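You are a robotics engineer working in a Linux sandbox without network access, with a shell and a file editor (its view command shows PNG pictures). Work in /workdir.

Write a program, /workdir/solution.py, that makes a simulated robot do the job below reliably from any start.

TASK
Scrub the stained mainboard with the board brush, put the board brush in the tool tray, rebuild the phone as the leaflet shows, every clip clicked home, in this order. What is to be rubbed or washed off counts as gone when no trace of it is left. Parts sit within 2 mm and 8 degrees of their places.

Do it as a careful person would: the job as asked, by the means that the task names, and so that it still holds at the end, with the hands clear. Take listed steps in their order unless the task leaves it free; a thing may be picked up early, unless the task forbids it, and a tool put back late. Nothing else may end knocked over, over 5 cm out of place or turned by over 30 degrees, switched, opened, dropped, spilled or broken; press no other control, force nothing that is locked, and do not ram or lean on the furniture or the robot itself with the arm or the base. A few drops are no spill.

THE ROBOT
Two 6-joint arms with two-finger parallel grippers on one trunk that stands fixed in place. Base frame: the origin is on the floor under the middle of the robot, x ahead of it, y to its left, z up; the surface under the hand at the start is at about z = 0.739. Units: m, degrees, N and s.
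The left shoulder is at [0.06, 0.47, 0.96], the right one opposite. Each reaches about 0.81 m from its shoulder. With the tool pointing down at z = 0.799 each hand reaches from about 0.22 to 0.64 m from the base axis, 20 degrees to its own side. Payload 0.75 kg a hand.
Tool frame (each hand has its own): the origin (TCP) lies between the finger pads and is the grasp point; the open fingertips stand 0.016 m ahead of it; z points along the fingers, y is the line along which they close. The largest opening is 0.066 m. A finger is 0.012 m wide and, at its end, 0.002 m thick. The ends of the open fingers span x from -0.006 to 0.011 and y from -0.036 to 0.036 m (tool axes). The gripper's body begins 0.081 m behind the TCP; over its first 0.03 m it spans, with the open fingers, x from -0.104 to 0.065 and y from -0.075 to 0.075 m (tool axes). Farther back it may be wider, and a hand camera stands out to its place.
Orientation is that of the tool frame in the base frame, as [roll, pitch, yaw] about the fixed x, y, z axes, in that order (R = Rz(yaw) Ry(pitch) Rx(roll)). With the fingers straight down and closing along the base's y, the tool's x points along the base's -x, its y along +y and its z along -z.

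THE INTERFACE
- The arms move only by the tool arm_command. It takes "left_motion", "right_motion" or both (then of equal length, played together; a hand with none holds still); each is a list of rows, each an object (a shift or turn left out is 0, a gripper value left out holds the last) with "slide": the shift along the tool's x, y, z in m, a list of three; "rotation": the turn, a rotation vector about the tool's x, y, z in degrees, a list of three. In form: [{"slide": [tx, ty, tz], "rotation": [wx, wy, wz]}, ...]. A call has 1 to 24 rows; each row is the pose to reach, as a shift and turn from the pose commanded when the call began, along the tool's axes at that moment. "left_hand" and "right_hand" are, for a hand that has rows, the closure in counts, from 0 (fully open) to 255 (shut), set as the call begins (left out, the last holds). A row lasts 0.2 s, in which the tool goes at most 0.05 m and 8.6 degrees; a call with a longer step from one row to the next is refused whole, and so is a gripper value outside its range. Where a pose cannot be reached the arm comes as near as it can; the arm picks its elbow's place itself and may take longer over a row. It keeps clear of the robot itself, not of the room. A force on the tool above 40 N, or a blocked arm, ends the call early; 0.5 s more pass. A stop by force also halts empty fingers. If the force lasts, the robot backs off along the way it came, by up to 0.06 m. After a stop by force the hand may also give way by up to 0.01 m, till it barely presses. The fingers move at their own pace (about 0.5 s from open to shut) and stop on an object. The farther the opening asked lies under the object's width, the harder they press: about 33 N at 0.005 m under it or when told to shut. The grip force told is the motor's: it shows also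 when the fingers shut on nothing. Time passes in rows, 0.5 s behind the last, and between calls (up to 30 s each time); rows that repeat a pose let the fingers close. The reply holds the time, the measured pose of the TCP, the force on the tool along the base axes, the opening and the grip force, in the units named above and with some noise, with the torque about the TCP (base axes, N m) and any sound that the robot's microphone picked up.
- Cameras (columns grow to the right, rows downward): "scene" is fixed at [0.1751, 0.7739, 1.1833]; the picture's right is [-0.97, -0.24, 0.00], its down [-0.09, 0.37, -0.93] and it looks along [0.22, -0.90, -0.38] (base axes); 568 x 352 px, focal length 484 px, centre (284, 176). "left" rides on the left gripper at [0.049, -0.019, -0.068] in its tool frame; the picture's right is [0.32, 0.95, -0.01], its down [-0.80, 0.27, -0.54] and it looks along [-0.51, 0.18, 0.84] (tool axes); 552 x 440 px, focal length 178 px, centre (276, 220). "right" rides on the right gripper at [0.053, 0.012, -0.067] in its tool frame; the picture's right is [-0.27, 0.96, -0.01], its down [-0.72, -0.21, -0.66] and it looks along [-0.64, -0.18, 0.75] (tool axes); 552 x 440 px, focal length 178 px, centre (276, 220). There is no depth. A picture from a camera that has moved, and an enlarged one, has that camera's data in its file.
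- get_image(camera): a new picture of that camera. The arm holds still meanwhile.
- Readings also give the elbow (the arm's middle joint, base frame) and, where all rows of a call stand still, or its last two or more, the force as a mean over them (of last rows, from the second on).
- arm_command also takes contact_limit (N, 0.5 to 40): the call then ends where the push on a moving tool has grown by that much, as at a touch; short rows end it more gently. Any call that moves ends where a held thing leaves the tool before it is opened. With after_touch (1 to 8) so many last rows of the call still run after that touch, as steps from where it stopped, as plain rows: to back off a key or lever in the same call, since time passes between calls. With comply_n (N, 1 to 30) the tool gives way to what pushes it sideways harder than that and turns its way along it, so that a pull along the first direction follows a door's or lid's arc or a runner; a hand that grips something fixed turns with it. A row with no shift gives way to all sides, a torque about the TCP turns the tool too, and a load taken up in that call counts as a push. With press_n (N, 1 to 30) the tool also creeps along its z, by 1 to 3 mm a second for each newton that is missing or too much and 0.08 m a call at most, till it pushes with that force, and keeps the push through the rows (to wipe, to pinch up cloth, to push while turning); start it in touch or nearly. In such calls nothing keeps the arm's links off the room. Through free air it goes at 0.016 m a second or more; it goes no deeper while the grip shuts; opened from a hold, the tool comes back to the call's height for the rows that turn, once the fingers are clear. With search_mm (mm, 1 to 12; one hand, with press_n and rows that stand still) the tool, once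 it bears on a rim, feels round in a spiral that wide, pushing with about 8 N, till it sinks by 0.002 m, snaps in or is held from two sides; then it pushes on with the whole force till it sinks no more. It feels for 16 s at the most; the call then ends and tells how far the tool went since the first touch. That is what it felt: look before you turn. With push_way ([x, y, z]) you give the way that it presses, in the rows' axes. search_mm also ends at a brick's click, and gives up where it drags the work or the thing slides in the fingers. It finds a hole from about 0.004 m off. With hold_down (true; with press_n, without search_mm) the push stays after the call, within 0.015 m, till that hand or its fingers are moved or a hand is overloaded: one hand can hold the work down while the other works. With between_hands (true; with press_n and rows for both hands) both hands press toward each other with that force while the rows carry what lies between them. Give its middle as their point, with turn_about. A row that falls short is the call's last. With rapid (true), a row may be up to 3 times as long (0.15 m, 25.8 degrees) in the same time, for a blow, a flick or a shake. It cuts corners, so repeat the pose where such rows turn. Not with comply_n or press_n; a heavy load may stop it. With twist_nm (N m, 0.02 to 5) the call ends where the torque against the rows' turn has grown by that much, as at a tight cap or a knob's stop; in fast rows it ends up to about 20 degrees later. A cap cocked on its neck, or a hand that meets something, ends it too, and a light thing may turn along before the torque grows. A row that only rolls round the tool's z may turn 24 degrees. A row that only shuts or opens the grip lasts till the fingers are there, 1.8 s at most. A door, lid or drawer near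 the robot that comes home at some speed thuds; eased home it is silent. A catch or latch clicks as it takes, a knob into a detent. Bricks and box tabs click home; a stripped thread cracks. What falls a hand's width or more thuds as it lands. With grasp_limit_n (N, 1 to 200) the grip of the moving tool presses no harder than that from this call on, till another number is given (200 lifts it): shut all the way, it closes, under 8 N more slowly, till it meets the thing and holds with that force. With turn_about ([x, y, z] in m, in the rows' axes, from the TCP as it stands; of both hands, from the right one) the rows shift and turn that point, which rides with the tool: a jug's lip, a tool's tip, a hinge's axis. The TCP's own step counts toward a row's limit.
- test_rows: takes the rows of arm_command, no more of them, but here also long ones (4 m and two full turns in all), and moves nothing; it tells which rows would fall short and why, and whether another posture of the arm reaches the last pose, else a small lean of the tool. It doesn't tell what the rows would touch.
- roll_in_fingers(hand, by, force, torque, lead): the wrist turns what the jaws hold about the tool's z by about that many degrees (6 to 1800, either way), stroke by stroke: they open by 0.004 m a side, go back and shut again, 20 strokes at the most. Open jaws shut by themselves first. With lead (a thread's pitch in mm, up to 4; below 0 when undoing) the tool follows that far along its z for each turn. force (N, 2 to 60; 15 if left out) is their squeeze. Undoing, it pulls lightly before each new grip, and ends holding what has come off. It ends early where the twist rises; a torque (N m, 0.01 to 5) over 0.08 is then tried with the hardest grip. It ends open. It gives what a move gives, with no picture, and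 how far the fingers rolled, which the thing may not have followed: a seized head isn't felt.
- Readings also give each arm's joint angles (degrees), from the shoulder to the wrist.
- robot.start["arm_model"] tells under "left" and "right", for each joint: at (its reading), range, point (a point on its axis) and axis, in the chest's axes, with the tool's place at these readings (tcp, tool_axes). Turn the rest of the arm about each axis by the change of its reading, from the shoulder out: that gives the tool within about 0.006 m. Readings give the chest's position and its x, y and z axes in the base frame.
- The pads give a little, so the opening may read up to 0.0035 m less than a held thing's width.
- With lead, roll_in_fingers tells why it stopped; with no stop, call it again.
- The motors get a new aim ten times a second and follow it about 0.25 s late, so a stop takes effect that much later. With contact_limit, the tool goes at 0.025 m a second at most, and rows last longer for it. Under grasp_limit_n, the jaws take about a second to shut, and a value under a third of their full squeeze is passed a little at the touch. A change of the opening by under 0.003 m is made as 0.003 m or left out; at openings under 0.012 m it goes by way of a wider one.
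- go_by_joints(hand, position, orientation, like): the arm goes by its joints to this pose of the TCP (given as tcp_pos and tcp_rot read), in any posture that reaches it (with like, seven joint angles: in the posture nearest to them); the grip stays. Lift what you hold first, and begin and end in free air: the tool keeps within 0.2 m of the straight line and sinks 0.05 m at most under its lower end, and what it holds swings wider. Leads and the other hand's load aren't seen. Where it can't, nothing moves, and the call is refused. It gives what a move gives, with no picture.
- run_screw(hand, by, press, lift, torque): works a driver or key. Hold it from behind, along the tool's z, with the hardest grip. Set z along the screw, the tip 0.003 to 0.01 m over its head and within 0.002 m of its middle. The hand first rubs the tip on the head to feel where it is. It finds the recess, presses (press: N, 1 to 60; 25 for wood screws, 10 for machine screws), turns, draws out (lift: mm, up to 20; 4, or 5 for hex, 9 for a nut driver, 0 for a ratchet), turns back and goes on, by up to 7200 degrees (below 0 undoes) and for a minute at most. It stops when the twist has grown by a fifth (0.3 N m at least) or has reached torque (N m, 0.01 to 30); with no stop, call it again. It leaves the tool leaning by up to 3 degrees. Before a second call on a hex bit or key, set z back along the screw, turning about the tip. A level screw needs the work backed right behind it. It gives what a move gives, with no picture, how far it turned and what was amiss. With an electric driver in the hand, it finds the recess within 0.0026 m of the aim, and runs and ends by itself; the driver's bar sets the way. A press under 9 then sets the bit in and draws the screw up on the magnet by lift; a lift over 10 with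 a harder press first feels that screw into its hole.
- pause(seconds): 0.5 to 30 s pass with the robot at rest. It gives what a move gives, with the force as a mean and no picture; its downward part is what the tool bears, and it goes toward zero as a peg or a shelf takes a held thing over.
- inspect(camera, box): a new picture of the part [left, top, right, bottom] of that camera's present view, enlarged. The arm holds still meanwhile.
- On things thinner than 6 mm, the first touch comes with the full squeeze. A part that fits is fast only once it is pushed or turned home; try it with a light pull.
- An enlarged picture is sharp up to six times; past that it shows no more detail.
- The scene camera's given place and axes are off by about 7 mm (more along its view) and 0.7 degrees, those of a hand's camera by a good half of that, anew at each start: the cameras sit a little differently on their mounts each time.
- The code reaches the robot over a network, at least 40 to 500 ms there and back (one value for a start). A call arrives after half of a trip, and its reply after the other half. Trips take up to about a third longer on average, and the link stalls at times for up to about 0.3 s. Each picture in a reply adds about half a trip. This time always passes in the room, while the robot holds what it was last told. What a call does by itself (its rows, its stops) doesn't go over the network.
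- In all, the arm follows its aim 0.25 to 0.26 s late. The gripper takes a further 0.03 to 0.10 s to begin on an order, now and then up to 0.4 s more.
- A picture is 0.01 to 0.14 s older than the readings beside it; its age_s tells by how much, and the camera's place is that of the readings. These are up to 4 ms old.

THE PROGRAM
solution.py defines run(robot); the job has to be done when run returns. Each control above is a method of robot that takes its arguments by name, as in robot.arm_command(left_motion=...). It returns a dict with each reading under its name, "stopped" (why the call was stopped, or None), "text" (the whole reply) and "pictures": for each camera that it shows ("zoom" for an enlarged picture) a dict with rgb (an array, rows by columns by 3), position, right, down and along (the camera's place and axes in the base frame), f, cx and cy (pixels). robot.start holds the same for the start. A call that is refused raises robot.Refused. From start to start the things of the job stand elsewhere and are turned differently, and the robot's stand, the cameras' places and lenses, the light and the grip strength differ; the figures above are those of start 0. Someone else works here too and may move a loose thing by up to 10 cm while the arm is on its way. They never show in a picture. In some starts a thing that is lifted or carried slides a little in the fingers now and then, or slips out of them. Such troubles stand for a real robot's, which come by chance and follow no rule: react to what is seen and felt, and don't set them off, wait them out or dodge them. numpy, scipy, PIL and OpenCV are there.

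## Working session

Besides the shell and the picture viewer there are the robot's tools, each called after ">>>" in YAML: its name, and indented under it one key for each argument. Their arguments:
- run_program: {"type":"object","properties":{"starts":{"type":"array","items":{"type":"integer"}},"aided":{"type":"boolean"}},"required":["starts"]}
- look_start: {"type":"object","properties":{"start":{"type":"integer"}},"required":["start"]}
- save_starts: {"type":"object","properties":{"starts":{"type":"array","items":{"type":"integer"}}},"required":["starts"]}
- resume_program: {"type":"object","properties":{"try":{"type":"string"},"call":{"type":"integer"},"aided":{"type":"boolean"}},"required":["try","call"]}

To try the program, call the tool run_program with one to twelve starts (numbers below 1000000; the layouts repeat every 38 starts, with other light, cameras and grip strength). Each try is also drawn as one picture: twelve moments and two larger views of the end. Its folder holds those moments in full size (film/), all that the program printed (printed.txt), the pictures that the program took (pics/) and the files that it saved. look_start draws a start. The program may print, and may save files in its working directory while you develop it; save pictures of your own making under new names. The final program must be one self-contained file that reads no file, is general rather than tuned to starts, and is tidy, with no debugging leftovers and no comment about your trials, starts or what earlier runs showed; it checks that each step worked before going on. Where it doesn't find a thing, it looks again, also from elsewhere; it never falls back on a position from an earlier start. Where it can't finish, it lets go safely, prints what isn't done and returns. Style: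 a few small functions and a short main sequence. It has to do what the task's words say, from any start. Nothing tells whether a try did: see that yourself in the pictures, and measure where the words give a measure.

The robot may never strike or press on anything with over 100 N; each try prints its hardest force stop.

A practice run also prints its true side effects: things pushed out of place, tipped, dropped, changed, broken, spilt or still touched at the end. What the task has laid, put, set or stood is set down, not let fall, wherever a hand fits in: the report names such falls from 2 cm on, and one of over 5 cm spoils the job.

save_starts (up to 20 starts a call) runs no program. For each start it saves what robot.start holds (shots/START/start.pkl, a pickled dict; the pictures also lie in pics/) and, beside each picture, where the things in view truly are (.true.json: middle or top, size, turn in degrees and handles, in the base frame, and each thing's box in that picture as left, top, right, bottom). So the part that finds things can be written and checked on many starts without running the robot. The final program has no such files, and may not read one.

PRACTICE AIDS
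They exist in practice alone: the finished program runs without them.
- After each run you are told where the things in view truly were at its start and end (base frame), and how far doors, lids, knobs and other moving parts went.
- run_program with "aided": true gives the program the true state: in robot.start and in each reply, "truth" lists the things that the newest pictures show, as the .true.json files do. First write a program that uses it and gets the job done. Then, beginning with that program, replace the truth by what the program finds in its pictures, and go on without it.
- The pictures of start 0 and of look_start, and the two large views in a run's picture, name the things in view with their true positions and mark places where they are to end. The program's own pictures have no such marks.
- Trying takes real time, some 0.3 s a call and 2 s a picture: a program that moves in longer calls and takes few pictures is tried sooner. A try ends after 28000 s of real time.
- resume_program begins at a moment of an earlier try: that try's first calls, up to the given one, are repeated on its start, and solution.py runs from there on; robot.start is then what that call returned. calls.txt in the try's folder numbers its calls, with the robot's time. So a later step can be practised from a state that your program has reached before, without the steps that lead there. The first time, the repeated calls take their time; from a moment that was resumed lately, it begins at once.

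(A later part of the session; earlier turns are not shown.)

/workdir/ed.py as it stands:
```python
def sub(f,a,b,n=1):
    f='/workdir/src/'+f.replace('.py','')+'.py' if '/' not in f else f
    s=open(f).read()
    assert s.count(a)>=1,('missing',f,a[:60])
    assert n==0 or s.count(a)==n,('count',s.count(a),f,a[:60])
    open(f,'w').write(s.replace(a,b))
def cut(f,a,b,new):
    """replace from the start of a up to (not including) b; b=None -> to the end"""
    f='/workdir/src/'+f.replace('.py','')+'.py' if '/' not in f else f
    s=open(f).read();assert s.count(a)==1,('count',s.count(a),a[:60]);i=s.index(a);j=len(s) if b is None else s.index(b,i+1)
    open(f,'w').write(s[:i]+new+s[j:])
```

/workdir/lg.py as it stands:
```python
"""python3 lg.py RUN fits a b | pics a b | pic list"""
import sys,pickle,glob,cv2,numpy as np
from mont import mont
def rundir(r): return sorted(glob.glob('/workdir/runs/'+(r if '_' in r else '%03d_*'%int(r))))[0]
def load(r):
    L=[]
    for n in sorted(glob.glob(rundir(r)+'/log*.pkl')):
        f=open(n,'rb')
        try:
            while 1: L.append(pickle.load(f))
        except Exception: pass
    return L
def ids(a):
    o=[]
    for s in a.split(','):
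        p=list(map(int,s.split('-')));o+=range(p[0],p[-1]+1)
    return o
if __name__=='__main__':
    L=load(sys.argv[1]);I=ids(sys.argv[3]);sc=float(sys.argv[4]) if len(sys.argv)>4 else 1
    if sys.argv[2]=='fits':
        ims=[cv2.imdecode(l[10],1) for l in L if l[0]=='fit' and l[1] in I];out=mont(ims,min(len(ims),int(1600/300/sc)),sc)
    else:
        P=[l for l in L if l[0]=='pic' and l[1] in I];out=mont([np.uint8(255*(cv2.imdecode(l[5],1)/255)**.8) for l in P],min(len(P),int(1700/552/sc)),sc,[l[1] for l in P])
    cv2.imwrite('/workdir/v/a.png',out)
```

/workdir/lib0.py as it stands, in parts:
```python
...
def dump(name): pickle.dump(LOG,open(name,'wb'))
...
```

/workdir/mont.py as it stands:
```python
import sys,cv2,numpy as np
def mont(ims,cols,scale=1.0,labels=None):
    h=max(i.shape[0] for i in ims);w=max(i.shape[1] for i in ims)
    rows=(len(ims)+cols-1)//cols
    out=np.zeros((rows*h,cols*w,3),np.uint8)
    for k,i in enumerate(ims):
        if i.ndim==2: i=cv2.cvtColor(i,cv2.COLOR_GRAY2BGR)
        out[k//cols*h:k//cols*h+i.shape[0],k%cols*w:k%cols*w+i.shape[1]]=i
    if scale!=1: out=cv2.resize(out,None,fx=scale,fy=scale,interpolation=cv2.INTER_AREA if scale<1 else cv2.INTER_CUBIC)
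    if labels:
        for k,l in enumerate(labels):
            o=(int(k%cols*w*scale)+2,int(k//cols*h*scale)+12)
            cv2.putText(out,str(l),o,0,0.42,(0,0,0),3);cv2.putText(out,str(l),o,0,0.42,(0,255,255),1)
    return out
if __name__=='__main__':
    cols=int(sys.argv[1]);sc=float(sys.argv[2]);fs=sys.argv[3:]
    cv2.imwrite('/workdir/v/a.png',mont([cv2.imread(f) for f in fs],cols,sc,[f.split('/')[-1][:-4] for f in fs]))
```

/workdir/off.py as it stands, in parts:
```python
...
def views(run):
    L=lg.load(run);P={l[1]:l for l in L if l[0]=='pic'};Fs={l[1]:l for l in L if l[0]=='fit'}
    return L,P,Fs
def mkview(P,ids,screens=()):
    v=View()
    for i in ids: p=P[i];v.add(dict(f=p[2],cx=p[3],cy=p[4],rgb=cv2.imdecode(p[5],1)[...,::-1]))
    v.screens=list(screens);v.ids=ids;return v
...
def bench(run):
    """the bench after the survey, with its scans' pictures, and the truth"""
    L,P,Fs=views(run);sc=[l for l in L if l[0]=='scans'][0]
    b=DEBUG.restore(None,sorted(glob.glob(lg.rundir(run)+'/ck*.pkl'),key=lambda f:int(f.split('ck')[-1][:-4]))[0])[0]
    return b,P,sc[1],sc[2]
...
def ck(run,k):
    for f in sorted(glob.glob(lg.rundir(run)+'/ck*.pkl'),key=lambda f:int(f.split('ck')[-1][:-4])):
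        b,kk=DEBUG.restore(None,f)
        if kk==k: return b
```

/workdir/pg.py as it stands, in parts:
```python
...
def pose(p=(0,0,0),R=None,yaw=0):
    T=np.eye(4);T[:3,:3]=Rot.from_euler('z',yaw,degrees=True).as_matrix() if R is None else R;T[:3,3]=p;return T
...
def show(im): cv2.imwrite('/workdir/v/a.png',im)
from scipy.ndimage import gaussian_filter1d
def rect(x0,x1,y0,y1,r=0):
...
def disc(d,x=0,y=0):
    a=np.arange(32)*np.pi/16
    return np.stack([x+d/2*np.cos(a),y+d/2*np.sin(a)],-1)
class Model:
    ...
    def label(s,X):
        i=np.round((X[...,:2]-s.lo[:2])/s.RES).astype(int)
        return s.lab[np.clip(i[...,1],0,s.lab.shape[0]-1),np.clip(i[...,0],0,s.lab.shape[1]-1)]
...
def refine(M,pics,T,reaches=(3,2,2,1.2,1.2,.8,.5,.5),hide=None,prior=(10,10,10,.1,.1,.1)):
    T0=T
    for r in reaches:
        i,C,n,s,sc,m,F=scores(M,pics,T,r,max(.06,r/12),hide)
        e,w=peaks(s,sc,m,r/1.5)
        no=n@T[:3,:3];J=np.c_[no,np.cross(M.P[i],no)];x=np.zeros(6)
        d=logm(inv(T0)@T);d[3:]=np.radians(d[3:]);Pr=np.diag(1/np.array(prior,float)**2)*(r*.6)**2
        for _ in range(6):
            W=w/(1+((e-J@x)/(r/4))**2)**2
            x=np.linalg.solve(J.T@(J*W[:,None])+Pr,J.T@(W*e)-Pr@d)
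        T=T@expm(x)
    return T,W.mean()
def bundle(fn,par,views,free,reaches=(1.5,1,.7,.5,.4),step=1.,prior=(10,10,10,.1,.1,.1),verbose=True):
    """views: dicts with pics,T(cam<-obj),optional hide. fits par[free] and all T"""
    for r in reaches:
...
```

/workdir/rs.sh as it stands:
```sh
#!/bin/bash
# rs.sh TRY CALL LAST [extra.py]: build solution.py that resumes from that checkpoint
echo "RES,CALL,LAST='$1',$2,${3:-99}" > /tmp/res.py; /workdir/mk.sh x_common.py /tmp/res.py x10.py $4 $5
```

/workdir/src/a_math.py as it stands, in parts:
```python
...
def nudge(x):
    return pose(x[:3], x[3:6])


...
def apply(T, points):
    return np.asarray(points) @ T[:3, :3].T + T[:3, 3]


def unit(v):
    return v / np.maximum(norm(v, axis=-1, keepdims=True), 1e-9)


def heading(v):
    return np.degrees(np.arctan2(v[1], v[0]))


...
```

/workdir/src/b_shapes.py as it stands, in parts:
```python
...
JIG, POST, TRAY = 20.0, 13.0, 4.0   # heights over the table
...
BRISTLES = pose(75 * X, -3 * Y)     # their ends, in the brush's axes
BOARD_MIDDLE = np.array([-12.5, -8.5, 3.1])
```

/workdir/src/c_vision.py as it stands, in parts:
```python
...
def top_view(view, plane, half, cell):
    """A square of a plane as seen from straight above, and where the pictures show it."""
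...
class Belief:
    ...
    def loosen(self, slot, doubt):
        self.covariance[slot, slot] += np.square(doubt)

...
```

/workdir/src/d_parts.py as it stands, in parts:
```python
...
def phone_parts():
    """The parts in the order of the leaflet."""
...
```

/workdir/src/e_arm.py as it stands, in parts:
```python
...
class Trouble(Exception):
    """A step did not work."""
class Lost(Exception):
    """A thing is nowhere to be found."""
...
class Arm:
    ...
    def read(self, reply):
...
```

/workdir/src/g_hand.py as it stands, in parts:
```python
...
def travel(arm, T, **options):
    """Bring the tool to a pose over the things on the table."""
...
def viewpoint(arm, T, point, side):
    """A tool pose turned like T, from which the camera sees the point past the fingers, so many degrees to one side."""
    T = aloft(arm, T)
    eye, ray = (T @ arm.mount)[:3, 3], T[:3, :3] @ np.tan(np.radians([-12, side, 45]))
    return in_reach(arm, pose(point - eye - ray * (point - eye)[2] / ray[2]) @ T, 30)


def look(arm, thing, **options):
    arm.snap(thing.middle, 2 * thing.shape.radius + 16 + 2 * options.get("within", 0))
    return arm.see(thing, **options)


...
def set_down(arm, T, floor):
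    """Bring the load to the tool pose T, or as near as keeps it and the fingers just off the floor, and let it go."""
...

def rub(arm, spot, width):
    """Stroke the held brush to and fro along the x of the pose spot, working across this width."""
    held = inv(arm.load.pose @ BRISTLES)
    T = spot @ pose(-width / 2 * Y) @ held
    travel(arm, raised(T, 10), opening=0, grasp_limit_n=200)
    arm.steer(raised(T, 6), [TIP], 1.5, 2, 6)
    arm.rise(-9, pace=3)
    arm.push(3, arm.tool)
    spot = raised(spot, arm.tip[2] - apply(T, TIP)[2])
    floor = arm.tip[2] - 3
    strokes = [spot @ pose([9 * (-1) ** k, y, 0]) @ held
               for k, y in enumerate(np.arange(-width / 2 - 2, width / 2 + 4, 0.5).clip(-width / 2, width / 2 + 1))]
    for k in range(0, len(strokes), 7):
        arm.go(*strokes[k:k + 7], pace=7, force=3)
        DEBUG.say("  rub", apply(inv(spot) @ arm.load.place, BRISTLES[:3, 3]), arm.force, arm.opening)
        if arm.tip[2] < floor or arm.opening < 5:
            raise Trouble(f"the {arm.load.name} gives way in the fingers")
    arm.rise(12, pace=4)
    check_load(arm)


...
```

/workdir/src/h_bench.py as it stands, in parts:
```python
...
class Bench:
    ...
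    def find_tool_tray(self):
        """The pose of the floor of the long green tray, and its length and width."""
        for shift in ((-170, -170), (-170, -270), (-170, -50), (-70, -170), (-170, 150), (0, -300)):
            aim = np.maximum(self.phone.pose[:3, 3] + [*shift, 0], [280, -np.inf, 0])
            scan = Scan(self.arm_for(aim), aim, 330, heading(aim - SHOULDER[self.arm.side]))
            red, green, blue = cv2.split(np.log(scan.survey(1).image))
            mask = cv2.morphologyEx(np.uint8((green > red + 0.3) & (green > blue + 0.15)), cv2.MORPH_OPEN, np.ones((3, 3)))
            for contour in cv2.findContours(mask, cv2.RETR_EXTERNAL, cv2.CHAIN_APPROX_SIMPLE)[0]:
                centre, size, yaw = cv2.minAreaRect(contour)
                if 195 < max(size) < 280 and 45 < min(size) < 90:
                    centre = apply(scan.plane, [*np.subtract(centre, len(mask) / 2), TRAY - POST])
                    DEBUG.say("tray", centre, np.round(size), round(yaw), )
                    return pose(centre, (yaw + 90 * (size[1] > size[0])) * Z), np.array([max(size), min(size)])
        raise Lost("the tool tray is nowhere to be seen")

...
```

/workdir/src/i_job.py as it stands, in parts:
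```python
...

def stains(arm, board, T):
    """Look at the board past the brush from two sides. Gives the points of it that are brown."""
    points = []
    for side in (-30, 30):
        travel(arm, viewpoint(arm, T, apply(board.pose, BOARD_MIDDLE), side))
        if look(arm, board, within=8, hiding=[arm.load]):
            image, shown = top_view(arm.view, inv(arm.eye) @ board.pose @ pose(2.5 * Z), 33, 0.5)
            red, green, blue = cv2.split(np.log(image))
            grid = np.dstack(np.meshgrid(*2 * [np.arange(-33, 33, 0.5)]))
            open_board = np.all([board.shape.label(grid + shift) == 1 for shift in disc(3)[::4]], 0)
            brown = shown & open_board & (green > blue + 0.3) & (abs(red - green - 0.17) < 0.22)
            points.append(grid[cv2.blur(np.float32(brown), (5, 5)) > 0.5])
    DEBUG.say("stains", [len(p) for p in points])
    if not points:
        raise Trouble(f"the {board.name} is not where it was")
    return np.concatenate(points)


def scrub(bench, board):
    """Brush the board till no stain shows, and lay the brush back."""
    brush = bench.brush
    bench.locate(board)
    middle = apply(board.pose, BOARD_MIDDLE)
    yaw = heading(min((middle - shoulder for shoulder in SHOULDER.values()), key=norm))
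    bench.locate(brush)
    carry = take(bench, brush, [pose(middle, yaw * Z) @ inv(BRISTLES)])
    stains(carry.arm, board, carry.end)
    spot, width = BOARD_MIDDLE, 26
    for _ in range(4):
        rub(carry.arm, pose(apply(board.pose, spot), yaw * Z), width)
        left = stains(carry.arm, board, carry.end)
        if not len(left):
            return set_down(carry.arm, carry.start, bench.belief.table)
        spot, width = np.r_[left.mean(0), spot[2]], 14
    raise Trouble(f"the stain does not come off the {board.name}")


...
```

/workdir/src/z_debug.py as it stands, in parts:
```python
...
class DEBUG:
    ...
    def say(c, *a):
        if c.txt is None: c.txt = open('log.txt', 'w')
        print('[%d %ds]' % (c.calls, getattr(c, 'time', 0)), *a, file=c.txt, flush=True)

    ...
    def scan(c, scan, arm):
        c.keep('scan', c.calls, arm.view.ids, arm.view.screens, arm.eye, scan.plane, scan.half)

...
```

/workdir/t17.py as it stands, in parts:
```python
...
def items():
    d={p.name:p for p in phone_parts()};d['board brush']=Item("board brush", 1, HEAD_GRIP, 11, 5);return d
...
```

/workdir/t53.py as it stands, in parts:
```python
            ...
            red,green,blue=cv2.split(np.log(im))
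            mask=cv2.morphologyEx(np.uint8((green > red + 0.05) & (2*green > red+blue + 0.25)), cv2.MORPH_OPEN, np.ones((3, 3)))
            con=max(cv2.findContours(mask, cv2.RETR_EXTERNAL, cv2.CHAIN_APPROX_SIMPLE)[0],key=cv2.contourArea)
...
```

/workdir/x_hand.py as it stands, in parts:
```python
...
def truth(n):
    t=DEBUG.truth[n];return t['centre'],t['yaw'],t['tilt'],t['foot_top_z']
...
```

```bash
cd /workdir && python3 - <<'E'
from ed import *
cut('h_bench',"            mask = cv2.morphologyEx(np.uint8((green > red + 0.3)","        raise Lost(\"the tool tray","""            for least in (0.04, 0.09, 0.14, 0.2):
                mask = cv2.morphologyEx(np.uint8(green > np.maximum(red, blue) + least), cv2.MORPH_OPEN, np.ones((3, 3)))
                for contour in cv2.findContours(mask, cv2.RETR_EXTERNAL, cv2.CHAIN_APPROX_SIMPLE)[0]:
                    centre, size, yaw = cv2.minAreaRect(contour)
                    if 195 < max(size) < 280 and 50 < min(size) < 85 and cv2.contourArea(contour) > 0.9 * np.prod(size):
                        centre = apply(scan.plane, [*np.subtract(centre, len(mask) / 2), TRAY - POST])
                        DEBUG.say("tray", centre, np.round(size), round(yaw), least)
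                        return pose(centre, (yaw + 90 * (size[1] > size[0])) * Z), np.array([max(size), min(size)])
""")
E
sed -n '/def find_tool_tray/,/nowhere/p' src/h_bench.py
python3 - <<'E'
import re
s=open('/workdir/t53.py').read()
i=s.index("            mask=cv2")
s=s[:i]+"""            o=[]
            for least in (0.04, 0.09, 0.14, 0.2):
                mask = cv2.morphologyEx(np.uint8(green > np.maximum(red, blue) + least), cv2.MORPH_OPEN, np.ones((3, 3)))
                con=max(cv2.findContours(mask, cv2.RETR_EXTERNAL, cv2.CHAIN_APPROX_SIMPLE)[0],key=cv2.contourArea)
                rect=cv2.minAreaRect(con);o+=[np.round(rect[1]),round(cv2.contourArea(con)/np.prod(rect[1]),2)]
            print(r,c,*o)
"""
open('/workdir/t53.py','w').write(s)
E
timeout 120 python3 -u t53.py | head -12; grep -B2 "stains \[0, [1-9]" runs/042_start178/log.txt runs/042_start181/log.txt runs/042_start171/log.txt| cut -c1-100
```

```text
    def find_tool_tray(self):
        """The pose of the floor of the long green tray, and its length and width."""
        for shift in ((-170, -170), (-170, -270), (-170, -50), (-70, -170), (-170, 150), (0, -300)):
            aim = np.maximum(self.phone.pose[:3, 3] + [*shift, 0], [280, -np.inf, 0])
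            scan = Scan(self.arm_for(aim), aim, 330, heading(aim - SHOULDER[self.arm.side]))
            red, green, blue = cv2.split(np.log(scan.survey(1).image))
            for least in (0.04, 0.09, 0.14, 0.2):
                mask = cv2.morphologyEx(np.uint8(green > np.maximum(red, blue) + least), cv2.MORPH_OPEN, np.ones((3, 3)))
                for contour in cv2.findContours(mask, cv2.RETR_EXTERNAL, cv2.CHAIN_APPROX_SIMPLE)[0]:
                    centre, size, yaw = cv2.minAreaRect(contour)
                    if 195 < max(size) < 280 and 50 < min(size) < 85 and cv2.contourArea(contour) > 0.9 * np.prod(size):
                        centre = apply(scan.plane, [*np.subtract(centre, len(mask) / 2), TRAY - POST])
                        DEBUG.say("tray", centre, np.round(size), round(yaw), least)
                        return pose(centre, (yaw + 90 * (size[1] > size[0])) * Z), np.array([max(size), min(size)])
        raise Lost("the tool tray is nowhere to be seen")
042_start154 284 [221.  68.] 0.98 [220.  67.] 0.97 [219.  67.] 0.98 [219.  67.] 0.97
042_start154 333 [220.  68.] 0.98 [220.  67.] 0.97 [220.  67.] 0.98 [219.  67.] 0.97
042_start158 293 [ 69. 227.] 0.97 [ 69. 226.] 0.97 [ 69. 226.] 0.97 [ 68. 225.] 0.97
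042_start158 347 [ 69. 226.] 0.97 [ 69. 226.] 0.97 [ 68. 226.] 0.97 [ 68. 225.] 0.27
042_start159 268 [230.  61.] 0.97 [230.  61.] 0.97 [229.  61.] 0.97 [228.  60.] 0.97
042_start159 320 [230.  61.] 0.97 [230.  61.] 0.97 [229.  60.] 0.97 [228.  60.] 0.22
042_start160 291 [ 66. 249.] 0.97 [ 66. 248.] 0.97 [ 66. 247.] 0.97 [ 65. 247.] 0.24
042_start160 340 [ 67. 249.] 0.97 [ 66. 248.] 0.97 [ 65. 248.] 0.98 [ 65. 247.] 0.22
042_start161 317 [ 70. 222.] 0.98 [ 70. 222.] 0.98 [ 70. 221.] 0.98 [ 69. 221.] 0.97
042_start161 367 [ 70. 222.] 0.98 [ 70. 222.] 0.98 [ 70. 221.] 0.98 [ 69. 221.] 0.97
042_start164 326 [245.  62.] 0.97 [245.  62.] 0.97 [244.  62.] 0.97 [243.  61.] 0.97
042_start164 379 [245.  62.] 0.97 [245.  62.] 0.98 [244.  62.] 0.97 [244.  61.] 0.97
runs/042_start178/log.txt-[256 330s]   fit 31 pic 125 l stained mainboard  q 0.76 s 2.0 [-0.76 -0.76
runs/042_start178/log.txt-[259 335s]   fit 32 pic 126 l stained mainboard  q 0.79 s 2.1 [-1.41 -0.64
runs/042_start178/log.txt:[259 335s] stains [0, 6]
--
runs/042_start178/log.txt-[276 378s]   fit 34 pic 128 l stained mainboard  q 0.73 s 2.0 [-1.07 -0.68
runs/042_start178/log.txt-[279 383s]   fit 35 pic 129 l stained mainboard  q 0.79 s 2.9 [-1.67 -0.28
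runs/042_start178/log.txt:[279 383s] stains [0, 54]
--
runs/042_start178/log.txt-[296 427s]   fit 37 pic 131 l stained mainboard  q 0.74 s 1.0 [-1.31 -0.87
runs/042_start178/log.txt-[299 432s]   fit 38 pic 132 l stained mainboard  q 0.79 s 3.2 [-1.52  0.11
runs/042_start178/log.txt:[299 432s] stains [0, 57]
--
runs/042_start178/log.txt-[316 476s]   fit 40 pic 134 l stained mainboard  q 0.73 s 4.3 [-0.6  -0.15
runs/042_start178/log.txt-[319 481s]   fit 41 pic 135 l stained mainboard  q 0.74 s 4.1 [-1.22 -0.16
runs/042_start178/log.txt:[319 481s] stains [0, 9]
--
runs/042_start181/log.txt-[249 339s]   fit 31 pic 125 l stained mainboard  q 0.68 s 3.0 [-0.24  0.71
runs/042_start181/log.txt-[252 344s]   fit 32 pic 126 l stained mainboard  q 0.80 s 3.2 [ 0.14 -0.31
runs/042_start181/log.txt:[252 344s] stains [0, 113]
--
runs/042_start171/log.txt-[293 410s]   fit 37 pic 131 l stained mainboard  q 0.79 s 2.4 [ 0.03  0.98
runs/042_start171/log.txt-[296 414s]   fit 38 pic 132 l stained mainboard  q 0.77 s 2.0 [ 0.24 -0.11
runs/042_start171/log.txt:[296 414s] stains [0, 16]Traceback (most recent call last):
  File "/workdir/t53.py", line 21, in <module>
    print(r,c,*o)
    ~~~~~^^^^^^^^
BrokenPipeError: [Errno 32] Broken pipe
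```

```bash
cd /workdir && cat > t54.py <<'E'
from off import *
from mont import mont
board=phone_parts()[5];ims=[]
for r,fs in (('042_start178',(27,28,32,35,38,41)),('042_start181',(28,32)),('042_start171',(32,35,38,41))):
    L,P,F=views(r)
    for f in fs:
        l=F[f]
        if 'main' not in l[2]: continue
        v=mkview(P,l[3],l[4]);T=l[5]@nudge(l[7])
        image, shown = top_view(v, T @ pose(2.5 * Z), 33, 0.5)
        red, green, blue = cv2.split(np.log(image))
        grid = np.dstack(np.meshgrid(*2 * [np.arange(-33, 33, 0.5)]))
        ob = np.all([board.shape.label(grid + shift) == 1 for shift in disc(3)[::4]], 0)
        brown = shown & ob & (green > blue + 0.3) & (abs(red - green - 0.17) < 0.22)
        m=cv2.blur(np.float32(brown), (5, 5)) > 0.5
        big=np.uint8((top_view(v,T@pose(2.5*Z),33,0.125*2)[0][...,::-1]-12).clip(0,255))
        big=np.ascontiguousarray(big)
        cv2.drawContours(big,cv2.findContours(cv2.resize(np.uint8(m),None,fx=2,fy=2,interpolation=0),0,1)[0],-1,(255,0,255),1)
        if m.any(): print(r,f,m.sum(),image[m].mean(0))
        ims.append(big)
cv2.imwrite('v/a.png',mont(ims,6,1))
E
timeout 120 python3 -u t54.py
```

```text
042_start178 28 1484 [176.28 147.54  98.06]
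042_start181 28 1100 [158.82 141.75 100.5 ]
042_start181 32 103 [121.83 108.34  77.91]
042_start171 32 260 [147.05 120.56  78.89]
042_start171 35 40 [132.59 109.72  76.64]
042_start171 38 14 [127.38 105.63  75.  ]
```

View /workdir/v/a.png

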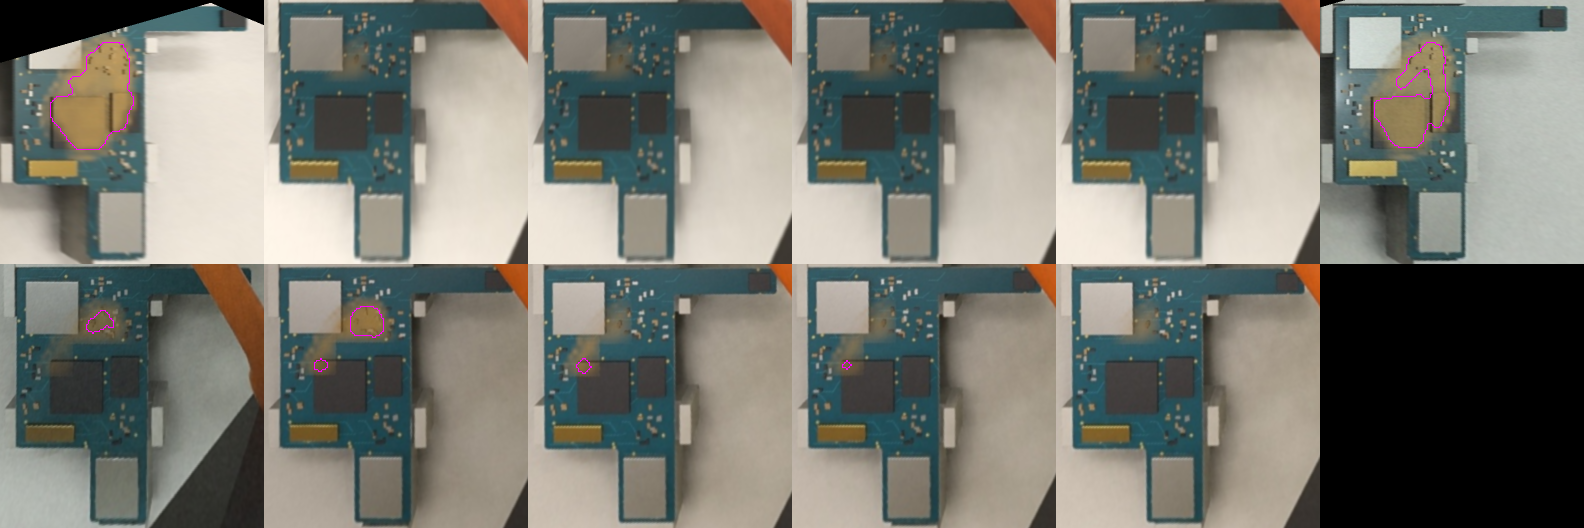

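```bash
cd /workdir; grep -n "BOARD_MIDDLE\|BRISTLES" src/b_shapes.py; sed -n '/"stained mainboard"/,/\]\,$/p' src/b_shapes.py | head -20; sed -n '/"board brush"/,+6p' src/b_shapes.py; cat > t54.py <<'E'
from off import *
from mont import mont
import re
board=phone_parts()[5];ims=[]
for d in sorted(glob.glob('runs/%s_*'%sys.argv[1])):
    r=d[5:];L,P,F=views(r)
    fs=[f for f,l in F.items() if 'mainb' in l[2] and l[13] is False and l[3][0]<200]
    for f in (fs[0],fs[-1]):
        l=F[f]
        v=mkview(P,l[3],l[4]);T=l[5]@nudge(l[7])
        big=np.uint8((top_view(v,T@pose(2.5*Z),36,0.125*2)[0][...,::-1]-12).clip(0,255))[:220,:200]
        big=np.uint8((big*(200/np.percentile(big,90))).clip(0,255)).copy()
        cv2.putText(big,r[-3:],(150,210),0,.5,(0,0,255))
        ims.append(big)
    ck(r,2);t=DEBUG.truth['stained mainboard']
print(t)
cv2.imwrite('v/a.png',mont(ims,8,1))
E
timeout 120 python3 -u t54.py 042
```

```text
235:BRISTLES = pose(75 * X, -3 * Y)     # their ends, in the brush's axes
236:BOARD_MIDDLE = np.array([-12.5, -8.5, 3.1])
    "stained mainboard": [
        (polygon(3.65, 32.2, -10.45, 32.2, -10.45, 13.3, -29.35, 13.3, -29.35, -32.2, 29.35, -32.2, 29.35, -25.2,
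                 3.65, -25.2), None, 2.1, TEAL),
        (box(10.5, 15, -3.6, 22.4), None, 3.3, PLATE), (box(12.8, 12.8, -19.7, -22.2), None, 3.3, PLATE),
        (box(11.85, 3.95, -20.2, 9), None, 3.15, GOLD), (box(5.5, 4.75, 25.05, -28.7), 2.1, 3.3, DARK)],
PRISMS["board brush"] = BRUSH_SIDES[0]
BRISTLES = pose(75 * X, -3 * Y)     # their ends, in the brush's axes
BOARD_MIDDLE = np.array([-12.5, -8.5, 3.1])
{'name': 'stained mainboard', 'centre': [0.527, 0.224, 0.748], 'size': [0.059, 0.064, 0.003], 'yaw': -87.0, 'tilt': 0, 'foot_top_z': [0.747, 0.75]}
```

View /workdir/v/a.png

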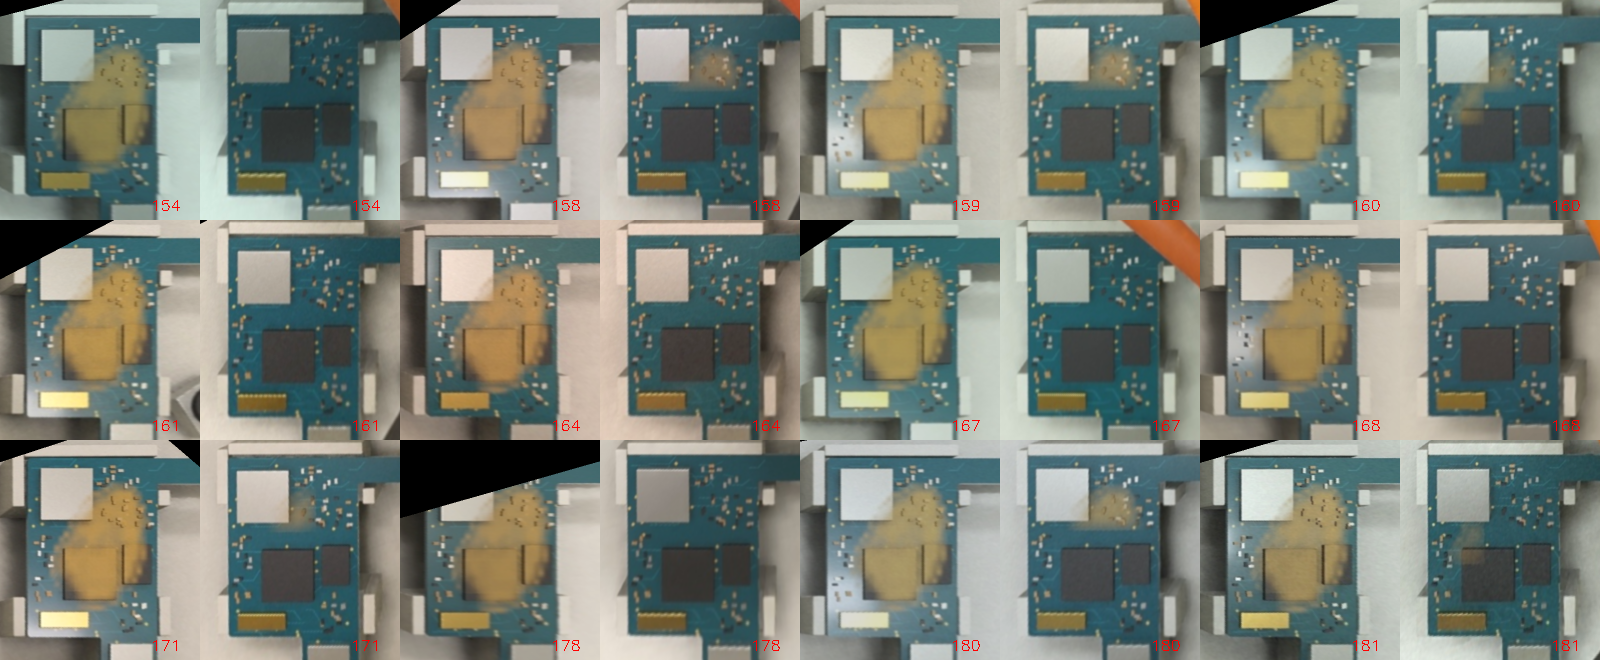

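```bash
cd /workdir && sed -n '/^BRUSH\|^def brush\|^HANDLE/,$p' src/b_shapes.py | head -40; cat > t55.py <<'E'
from off import *
from mont import mont
import pickle
board=phone_parts()[5];D=[]
for d in sorted(glob.glob('runs/%s_*'%sys.argv[1])):
    r=d[5:];L,P,F=views(r)
    fs=[f for f,l in F.items() if 'mainb' in l[2] and l[13] is False and l[3][0]<200]
    for f in fs:
        l=F[f]
        v=mkview(P,l[3],l[4]);T=l[5]@nudge(l[7])
        D.append((r[-3:],f,*top_view(v,T@pose(2.5*Z),33,0.5)))
pickle.dump(D,open('/tmp/st.pkl','wb'))
E
timeout 120 python3 -u t55.py 042
cat > t56.py <<'E'
from off import *
from mont import mont
import pickle
from scipy.ndimage import percentile_filter
board=phone_parts()[5];D=pickle.load(open('/tmp/st.pkl','rb'));ims=[]
grid = np.dstack(np.meshgrid(*2 * [np.arange(-33, 33, 0.5)]))
labels=np.array([board.shape.label(grid + shift) for shift in disc(2)[::4]])
for r in sorted({d[0] for d in D}):
    E=[d for d in D if d[0]==r];o=[]
    for k,(_,f,image,shown) in enumerate(E):
        bare,plates=shown&(labels==1).all(0),shown&np.isin(labels,(2,3)).all(0)
        pixels=image[bare];teal=np.median(pixels[np.argsort(pixels[:,0]/pixels[:,2])[:len(pixels)//3]],0)
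        white=np.median(image[plates],0)
        n=unit(np.cross(teal,white))
        b=image@n/norm(teal)
        b=percentile_filter(np.where(bare,b,0),35,7)
        o.append(b.max())
        if k>=len(E)-2:
            ims+=[np.uint8((image[...,::-1]-12).clip(0,255))[:100,:80],np.dstack([np.uint8((b*4000+40).clip(0,255))]*3)[:100,:80]]
    print(r,np.round(np.array(o)*1000))
cv2.imwrite('v/a.png',mont(ims,12,1.6))
E
timeout 120 python3 -u t56.py
```

```text
BRUSH_PLAN = [np.r_[side, side[::-1] * [1, -1]] for side in (
    polygon(89.4, 1.5, 88, 3.3, 85, 4.8, 78, 5.8, 70, 5.8, 63, 5, 59, 3.1, 50, 3, 35, 3.4),
    polygon(35, 3.4, 20, 4.5, 12, 5.8, 4, 6.6, -12, 5.8, -30, 6.7),
    polygon(-30, 6.7, -47, 7.3, -60, 7.1, -75, 6.4, -85, 5, -89.3, 2.2))]
BRUSH_PROFILE = polygon(-89.4, 6.5, -85, 7.9, -70, 9.8, -50, 11.4, -11, 13.4, 2, 15.2, 45, 15.9, 80, 15.3, 89.4, 14,
                        89.4, 12, 85, 11, 45, 11.2, 30, 10.2, 15, 8, 3, 5.3, -12, 4.7, -50, .9, -70, -.2, -85, 0,
                        -89.4, 2) - [0, 9]
BRUSH_SIDES = {     # by how far it has rolled
    0: [(part, None, top, ORANGE) for part, top in zip(BRUSH_PLAN, (13.5, 10.6, 7.6))]
    + [(rect(-70.5, -11, -4.2, 4.2, 1), None, 13, WHITE)],
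    180: [(part, None, 6, ORANGE) for part in BRUSH_PLAN] + [(rect(64, 88, -4.5, 4.5, 3), None, 14, PLATE)],
    **{90 * side: [(BRUSH_PROFILE * [1, -side], None, 7.5, ORANGE), (rect(64, 88, -9, 2) * [1, -side], None, 10, PLATE)]
       for side in (-1, 1)}}
PRISMS["board brush"] = BRUSH_SIDES[0]
BRISTLES = pose(75 * X, -3 * Y)     # their ends, in the brush's axes
BOARD_MIDDLE = np.array([-12.5, -8.5, 3.1])
154 [121. 143.   7.  10.]
158 [149. 122.  86.  56.]
159 [129. 139.  63.  59.]
160 [118. 131. 105.  97.  55.  37.]
161 [141. 138. 119.  98.  59.  40.  10.  10.]
164 [130. 106.  80.  48.  14.  12.]
167 [183. 165.  12.  11.]
168 [114. 117.  58.  45.   5.  10.]
171 [138. 141. 139. 114.  53.  53.  52.  39.  52.  28.]
178 [129. 135.  46.  31.  42.  27.  45.  30.  48.  28.  38.  36.   5.   9.]
180 [119. 122.  89.  76.]
181 [102. 116.  78.  68.  11.  13.]
```

View /workdir/v/a.png

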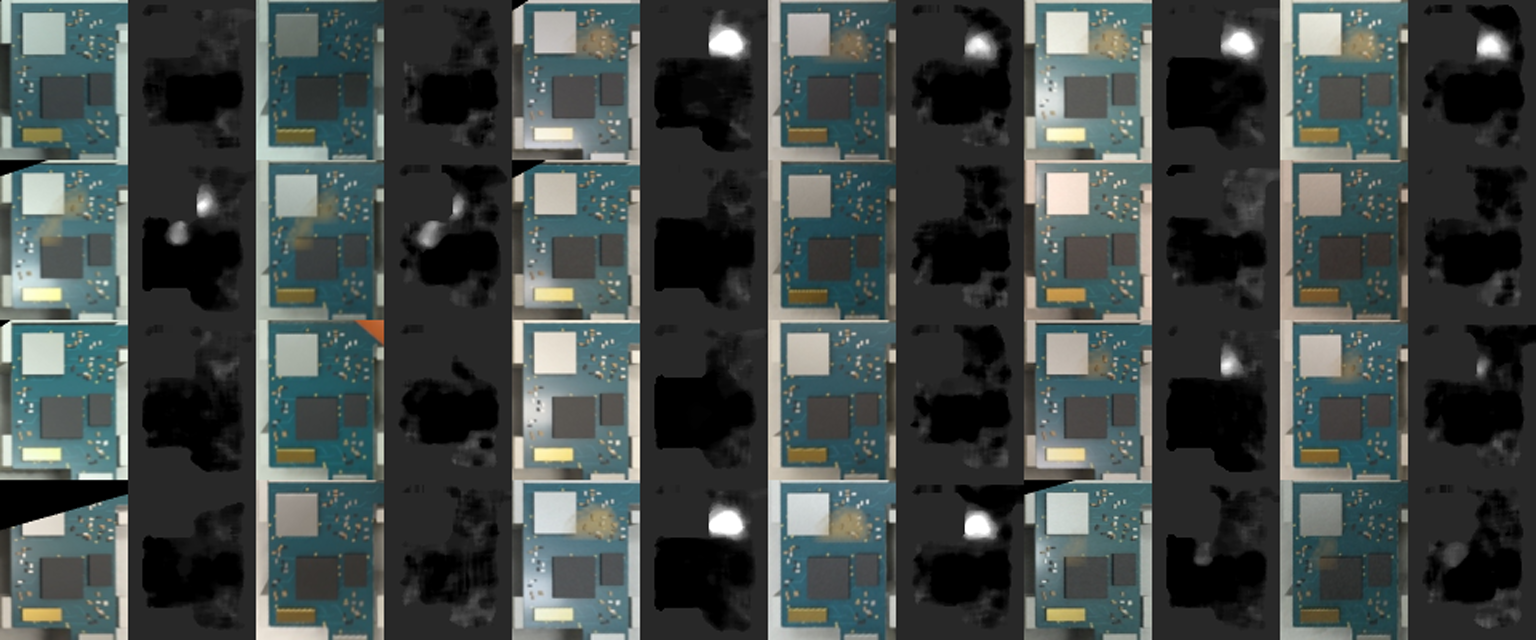

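```bash
cd /workdir && cat > t57.py <<'E'
from off import *
for d in sorted(glob.glob('runs/042_*')):
    r=d[5:];L,P,F=views(r);b=ck(r,1);B=b.parts[5].pose
    import re
    cs=[int(m) for m in re.findall(r'\[(\d+) \d+s\]   rub',open(d+'/log.txt').read())]
    M={l[1]:l for l in L if l[0]=='move'}
    hs=[l for l in F.values() if 'brush' in l[2] and l[13] is True]
    # held pose before the first rub
    order=[l for l in L if l[0]=='move' and l[1]==cs[0] or l[0]=='fit' and 'brush' in l[2] and l[13] is True]
    k=[i for i,l in enumerate(order) if l[0]=='move'][0];o=[]
    for l in (order[k-1],order[k+1]):
        H=P[l[3][0]][9]@l[5]@nudge(l[7]);T=inv(B)@M[cs[1]][6]@H@BRISTLES;o+=['pitch %.1f roll %.1f'%(np.degrees(T[2,0]),np.degrees(T[2,1]))]
    print(r[-3:],*o,'yaw %.0f'%heading(T[:,0]),' '.join('(%.0f %.0f %.1f)'%tuple((inv(B)@M[c][6]@H@BRISTLES)[:3,3]) for c in cs[:10]))
E
timeout 120 python3 -u t57.py
```

```text
154 pitch 0.1 roll 5.7 pitch 0.9 roll 5.9 yaw 58 (2 -8 2.6) (-11 -21 2.9) (-4 -5 2.9) (-16 -17 3.1) (-10 -1 3.0) (-23 -13 2.9) (-17 3 2.9) (-29 -10 2.9) (-22 6 2.5) (-30 -9 2.8)
158 pitch 0.9 roll 1.9 pitch 2.1 roll -0.1 yaw 45 (0 -13 4.8) (-11 -19 5.1) (-4 -9 5.3) (-17 -15 4.9) (-10 -5 5.1) (-21 -10 5.1) (-14 0 5.0) (-27 -5 4.8) (-19 5 4.5) (-27 -3 4.7)
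159 pitch 0.4 roll 5.0 pitch 1.5 roll 9.7 yaw 66 (0 -8 4.1) (-10 -20 4.3) (-6 -5 4.4) (-17 -18 4.3) (-14 -1 4.3) (-22 -13 4.3) (-21 -0 4.4) (-30 -14 4.2) (-26 3 4.3) (-31 -11 4.3)
160 pitch 0.7 roll 1.2 pitch 2.4 roll 5.6 yaw 54 (0 -9 4.2) (-11 -18 4.2) (-7 -7 4.3) (-18 -15 4.2) (-13 -2 4.3) (-23 -10 4.1) (-18 3 4.2) (-29 -7 4.3) (-22 7 3.8) (-29 -5 4.3)
161 pitch 0.9 roll 1.9 pitch 1.8 roll 1.7 yaw 50 (-1 -13 3.6) (-10 -18 3.4) (-7 -8 3.4) (-18 -15 3.5) (-11 -4 3.4) (-21 -10 3.6) (-17 -0 3.4) (-29 -6 3.6) (-20 6 3.1) (-29 -6 3.6)
164 pitch 0.5 roll 3.8 pitch 0.3 roll 9.3 yaw 70 (-2 -6 4.4) (-10 -19 4.3) (-8 -4 4.2) (-17 -17 4.3) (-15 -2 4.3) (-24 -15 4.0) (-20 1 4.2) (-29 -12 3.9) (-26 3 3.9) (-31 -12 3.8)
167 pitch 0.6 roll 5.9 pitch 0.9 roll 9.2 yaw 43 (-1 -13 2.4) (-15 -19 2.7) (-7 -8 2.9) (-20 -14 3.0) (-12 -4 3.1) (-25 -9 2.8) (-17 1 2.8) (-29 -3 2.7) (-20 6 2.8) (-30 -3 2.9)
168 pitch 0.5 roll 5.8 pitch 0.9 roll 5.3 yaw 68 (3 -9 2.5) (-7 -19 3.6) (-7 -6 3.3) (-15 -16 3.4) (-12 -2 3.3) (-21 -13 3.5) (-19 -0 3.3) (-28 -11 3.3) (-24 3 3.1) (-30 -11 3.4)
171 pitch 0.3 roll 2.2 pitch 1.1 roll 0.3 yaw 55 (2 -11 5.2) (-10 -19 5.7) (-5 -7 5.8) (-16 -16 5.8) (-11 -5 6.0) (-21 -11 5.6) (-16 0 5.9) (-27 -8 5.7) (-21 5 5.3) (-28 -7 5.6)
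178 pitch 0.4 roll 2.5 pitch 1.4 roll 2.5 yaw 53 (2 -10 2.1) (-12 -21 2.6) (-5 -7 2.8) (-16 -17 2.6) (-10 -3 2.7) (-22 -13 2.6) (-16 2 2.6) (-28 -9 2.6) (-21 5 2.3) (-29 -9 2.4)
180 pitch 0.0 roll 2.4 pitch 1.2 roll 6.4 yaw 64 (0 -9 5.4) (-10 -20 5.4) (-7 -5 5.6) (-15 -16 5.4) (-12 -3 5.4) (-22 -13 5.6) (-19 1 5.7) (-28 -10 5.6) (-24 5 4.8) (-31 -10 5.5)
181 pitch 0.1 roll 1.9 pitch 0.5 roll 2.5 yaw 60 (2 -9 4.3) (-10 -20 4.5) (-4 -6 4.3) (-15 -16 4.3) (-11 -2 4.6) (-21 -13 4.6) (-17 2 4.4) (-27 -9 4.4) (-22 4 4.1) (-29 -9 4.4)
```

```bash
cd /workdir && cat > t57.py <<'E'
from off import *
from mont import mont
import pickle,re
D=pickle.load(open('/tmp/st.pkl','rb'));ims=[]
for s in ('178','171','161','160','181','164','168'):
    r='042_start'+s;d='runs/'+r;L,P,F=views(r);b=ck(r,1);B=b.parts[5].pose
    cs=[int(m) for m in re.findall(r'\[(\d+) \d+s\]   rub',open(d+'/log.txt').read())]
    M={l[1]:l for l in L if l[0]=='move'}
    groups=np.split(cs,np.where(np.diff(cs)>1)[0]+1)
    for g in groups:
        order=[l for l in L if l[0]=='move' and l[1]==g[0] or l[0]=='fit']
        k=[i for i,l in enumerate(order) if l[0]=='move'][0]
        l=[l for l in order[:k] if 'brush' in l[2] and l[13] is True][-1]
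        f=[l[1] for l in order[k+1:] if 'mainb' in l[2]][1]
        im=[x[2] for x in D if x[0]==s and x[1]==f][0]
        im=cv2.resize(np.uint8(((im[...,::-1]-12)*1.2).clip(0,255)),None,fx=2,fy=2,interpolation=cv2.INTER_CUBIC)
        H=P[l[3][0]][9]@l[5]@nudge(l[7])
        for c in g:
            p=(inv(B)@M[c][6]@H@BRISTLES)[:2,3];cv2.circle(im,tuple(np.int32((p+33)*4)),2,(255,0,255),-1)
        cv2.putText(im,s,(150,190),0,.5,(0,0,255));ims.append(im[:200,:190])
cv2.imwrite('v/a.png',mont(ims,7,1.2))
E
timeout 120 python3 -u t57.py
```

```text
(no output)
```

View /workdir/v/a.png

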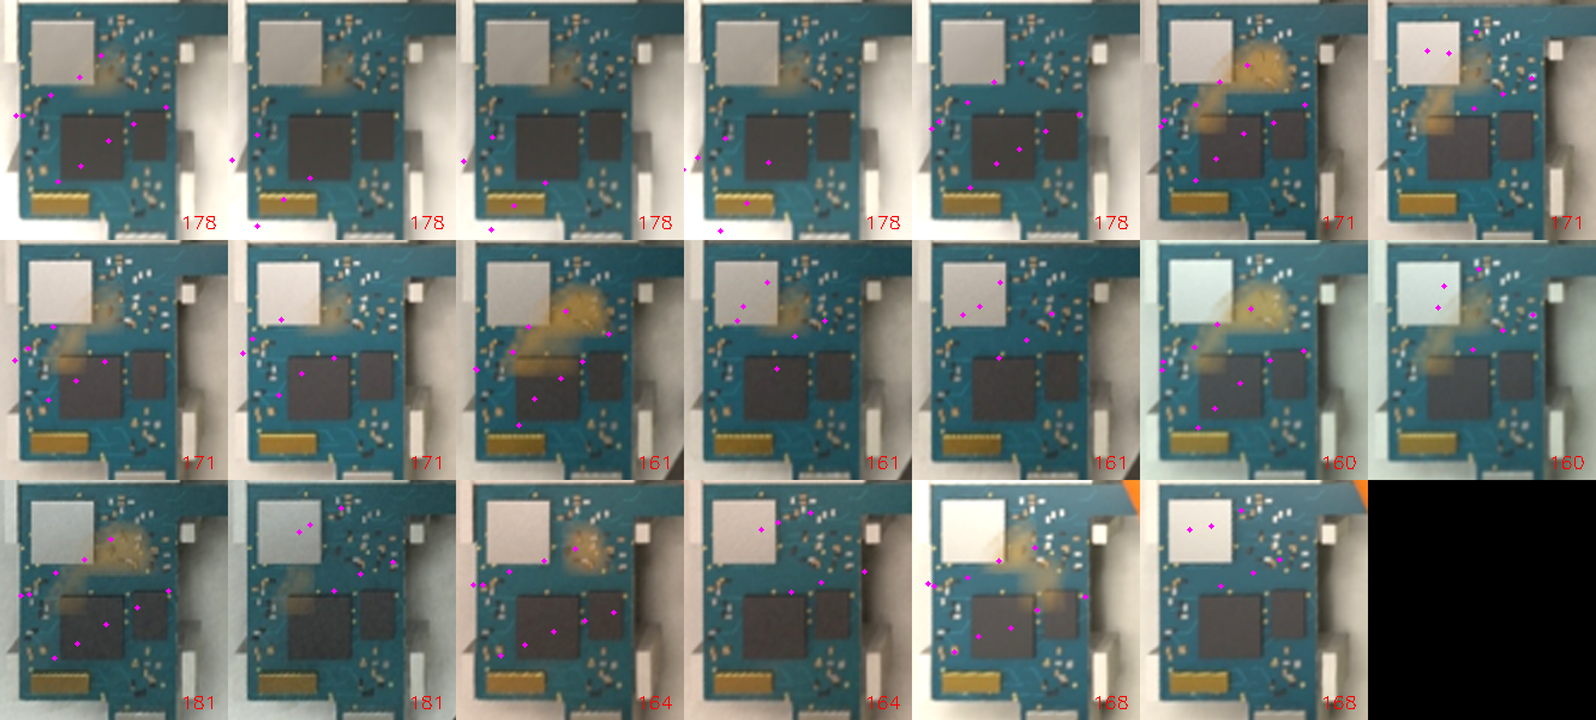

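```bash
cd /workdir && cp -r src src_ctx14 && python3 - <<'E'
from ed import *
sub('a_math',"import gaussian_filter1d","import gaussian_filter1d, percentile_filter")
sub('b_shapes',"BRISTLES = pose(75 * X, -3 * Y)     # their ends, in the brush's axes","BRISTLES = pose([81, 0, 0.3], -3 * Y)     # where they bear, in the brush's axes")
sub('b_shapes',"[-12.5, -8.5, 3.1]","[-11, -9.5, 3.1]")
sub('g_hand',"def rub(arm, spot, width):","def rub(arm, spot, width=25):")
sub('g_hand',"pose([9 * (-1) ** k, y, 0])","pose([13 * (-1) ** k, y, 0])")
cut('i_job',"def stains(","def scrub(",'''def stains(arm, board, T):
    """Look at the board past the brush from two sides. Gives the points of it that are browner than its own colours."""
    points, grid = [], np.dstack(np.meshgrid(*2 * [np.arange(-33, 33, 0.5)]))
    labels = np.array([board.shape.label(grid + shift) for shift in disc(2)[::4]])
    arm.belief.loosen(board.slot, [1, 1, 0, 0, 0, 1])
    for side in (-30, 30):
        travel(arm, viewpoint(arm, T, apply(board.pose, BOARD_MIDDLE), side))
        if look(arm, board, within=8, hiding=[arm.load]):
            image, shown = top_view(arm.view, board.seen @ pose(2.5 * Z), 33, 0.5)
            bare, metal = (shown & np.isin(labels, kinds).all(0) for kinds in ([1], [2, 3]))
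            redness = image[bare, 0] / image[bare, 2]
            teal = np.median(image[bare][redness < np.percentile(redness, 33)], 0)
            brown = bare * (image @ unit(np.cross(teal, np.median(image[metal], 0)))) / norm(teal)
            points.append(grid[percentile_filter(brown, 35, 7) > 0.02])
    DEBUG.say("stains", [len(p) for p in points])
    if not points:
        raise Trouble(f"the {board.name} is not where it was")
    return np.concatenate(points)


''')
sub('i_job','"""Brush the board till no stain shows, and lay the brush back."""','"""Brush the board till no stain shows and then once more, and lay the brush back."""')
cut('i_job',"    stains(carry.arm, board, carry.end)\n    spot",'    raise Trouble(f"the stain does','''    for _ in range(6):
        left = stains(carry.arm, board, carry.end)
        spot = np.r_[np.mean([*left, BOARD_MIDDLE[:2]], 0), BOARD_MIDDLE[2]]
        rub(carry.arm, pose(apply(board.pose, spot), yaw * Z))
        if not len(left):
            return set_down(carry.arm, carry.start, bench.belief.table)
''')
E
sed -n '/^def scrub/,/^def stow/p' src/i_job.py; ./rs.sh x 0; python3 names.py; cat t36.py
```

```text
def scrub(bench, board):
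    """Brush the board till no stain shows and then once more, and lay the brush back."""
    brush = bench.brush
    bench.locate(board)
    middle = apply(board.pose, BOARD_MIDDLE)
    yaw = heading(min((middle - shoulder for shoulder in SHOULDER.values()), key=norm))
    bench.locate(brush)
    carry = take(bench, brush, [pose(middle, yaw * Z) @ inv(BRISTLES)])
    for _ in range(6):
        left = stains(carry.arm, board, carry.end)
        spot = np.r_[np.mean([*left, BOARD_MIDDLE[:2]], 0), BOARD_MIDDLE[2]]
        rub(carry.arm, pose(apply(board.pose, spot), yaw * Z))
        if not len(left):
            return set_down(carry.arm, carry.start, bench.belief.table)
    raise Trouble(f"the stain does not come off the {board.name}")


def stow(bench, brush):
"""plans from checkpoints"""
from off import *
import sys,time
class A: load=1
for s in sys.argv[2:]:
    b=ck('040_start'+s,int(sys.argv[1]));truth=DEBUG.truth;b.arm=A
    new=phone_parts();p=new[int(sys.argv[1])-2];p.pose=true_pose(b,truth,p.name);p.clutter=lambda P:0
    t=time.time();st=b.stops(p);c,d=plan_leg(b,p,[b.phone.pose@x for x in p.seats])
    print(s,p.name,len(st),d,c.arm and (c.arm.side,np.round(hand_angles(c.start)),np.round(hand_angles(c.end)),np.round(apply(c.end,TIP))),c.width,round(c.cost,1),'%.1fs'%(time.time()-t))
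```

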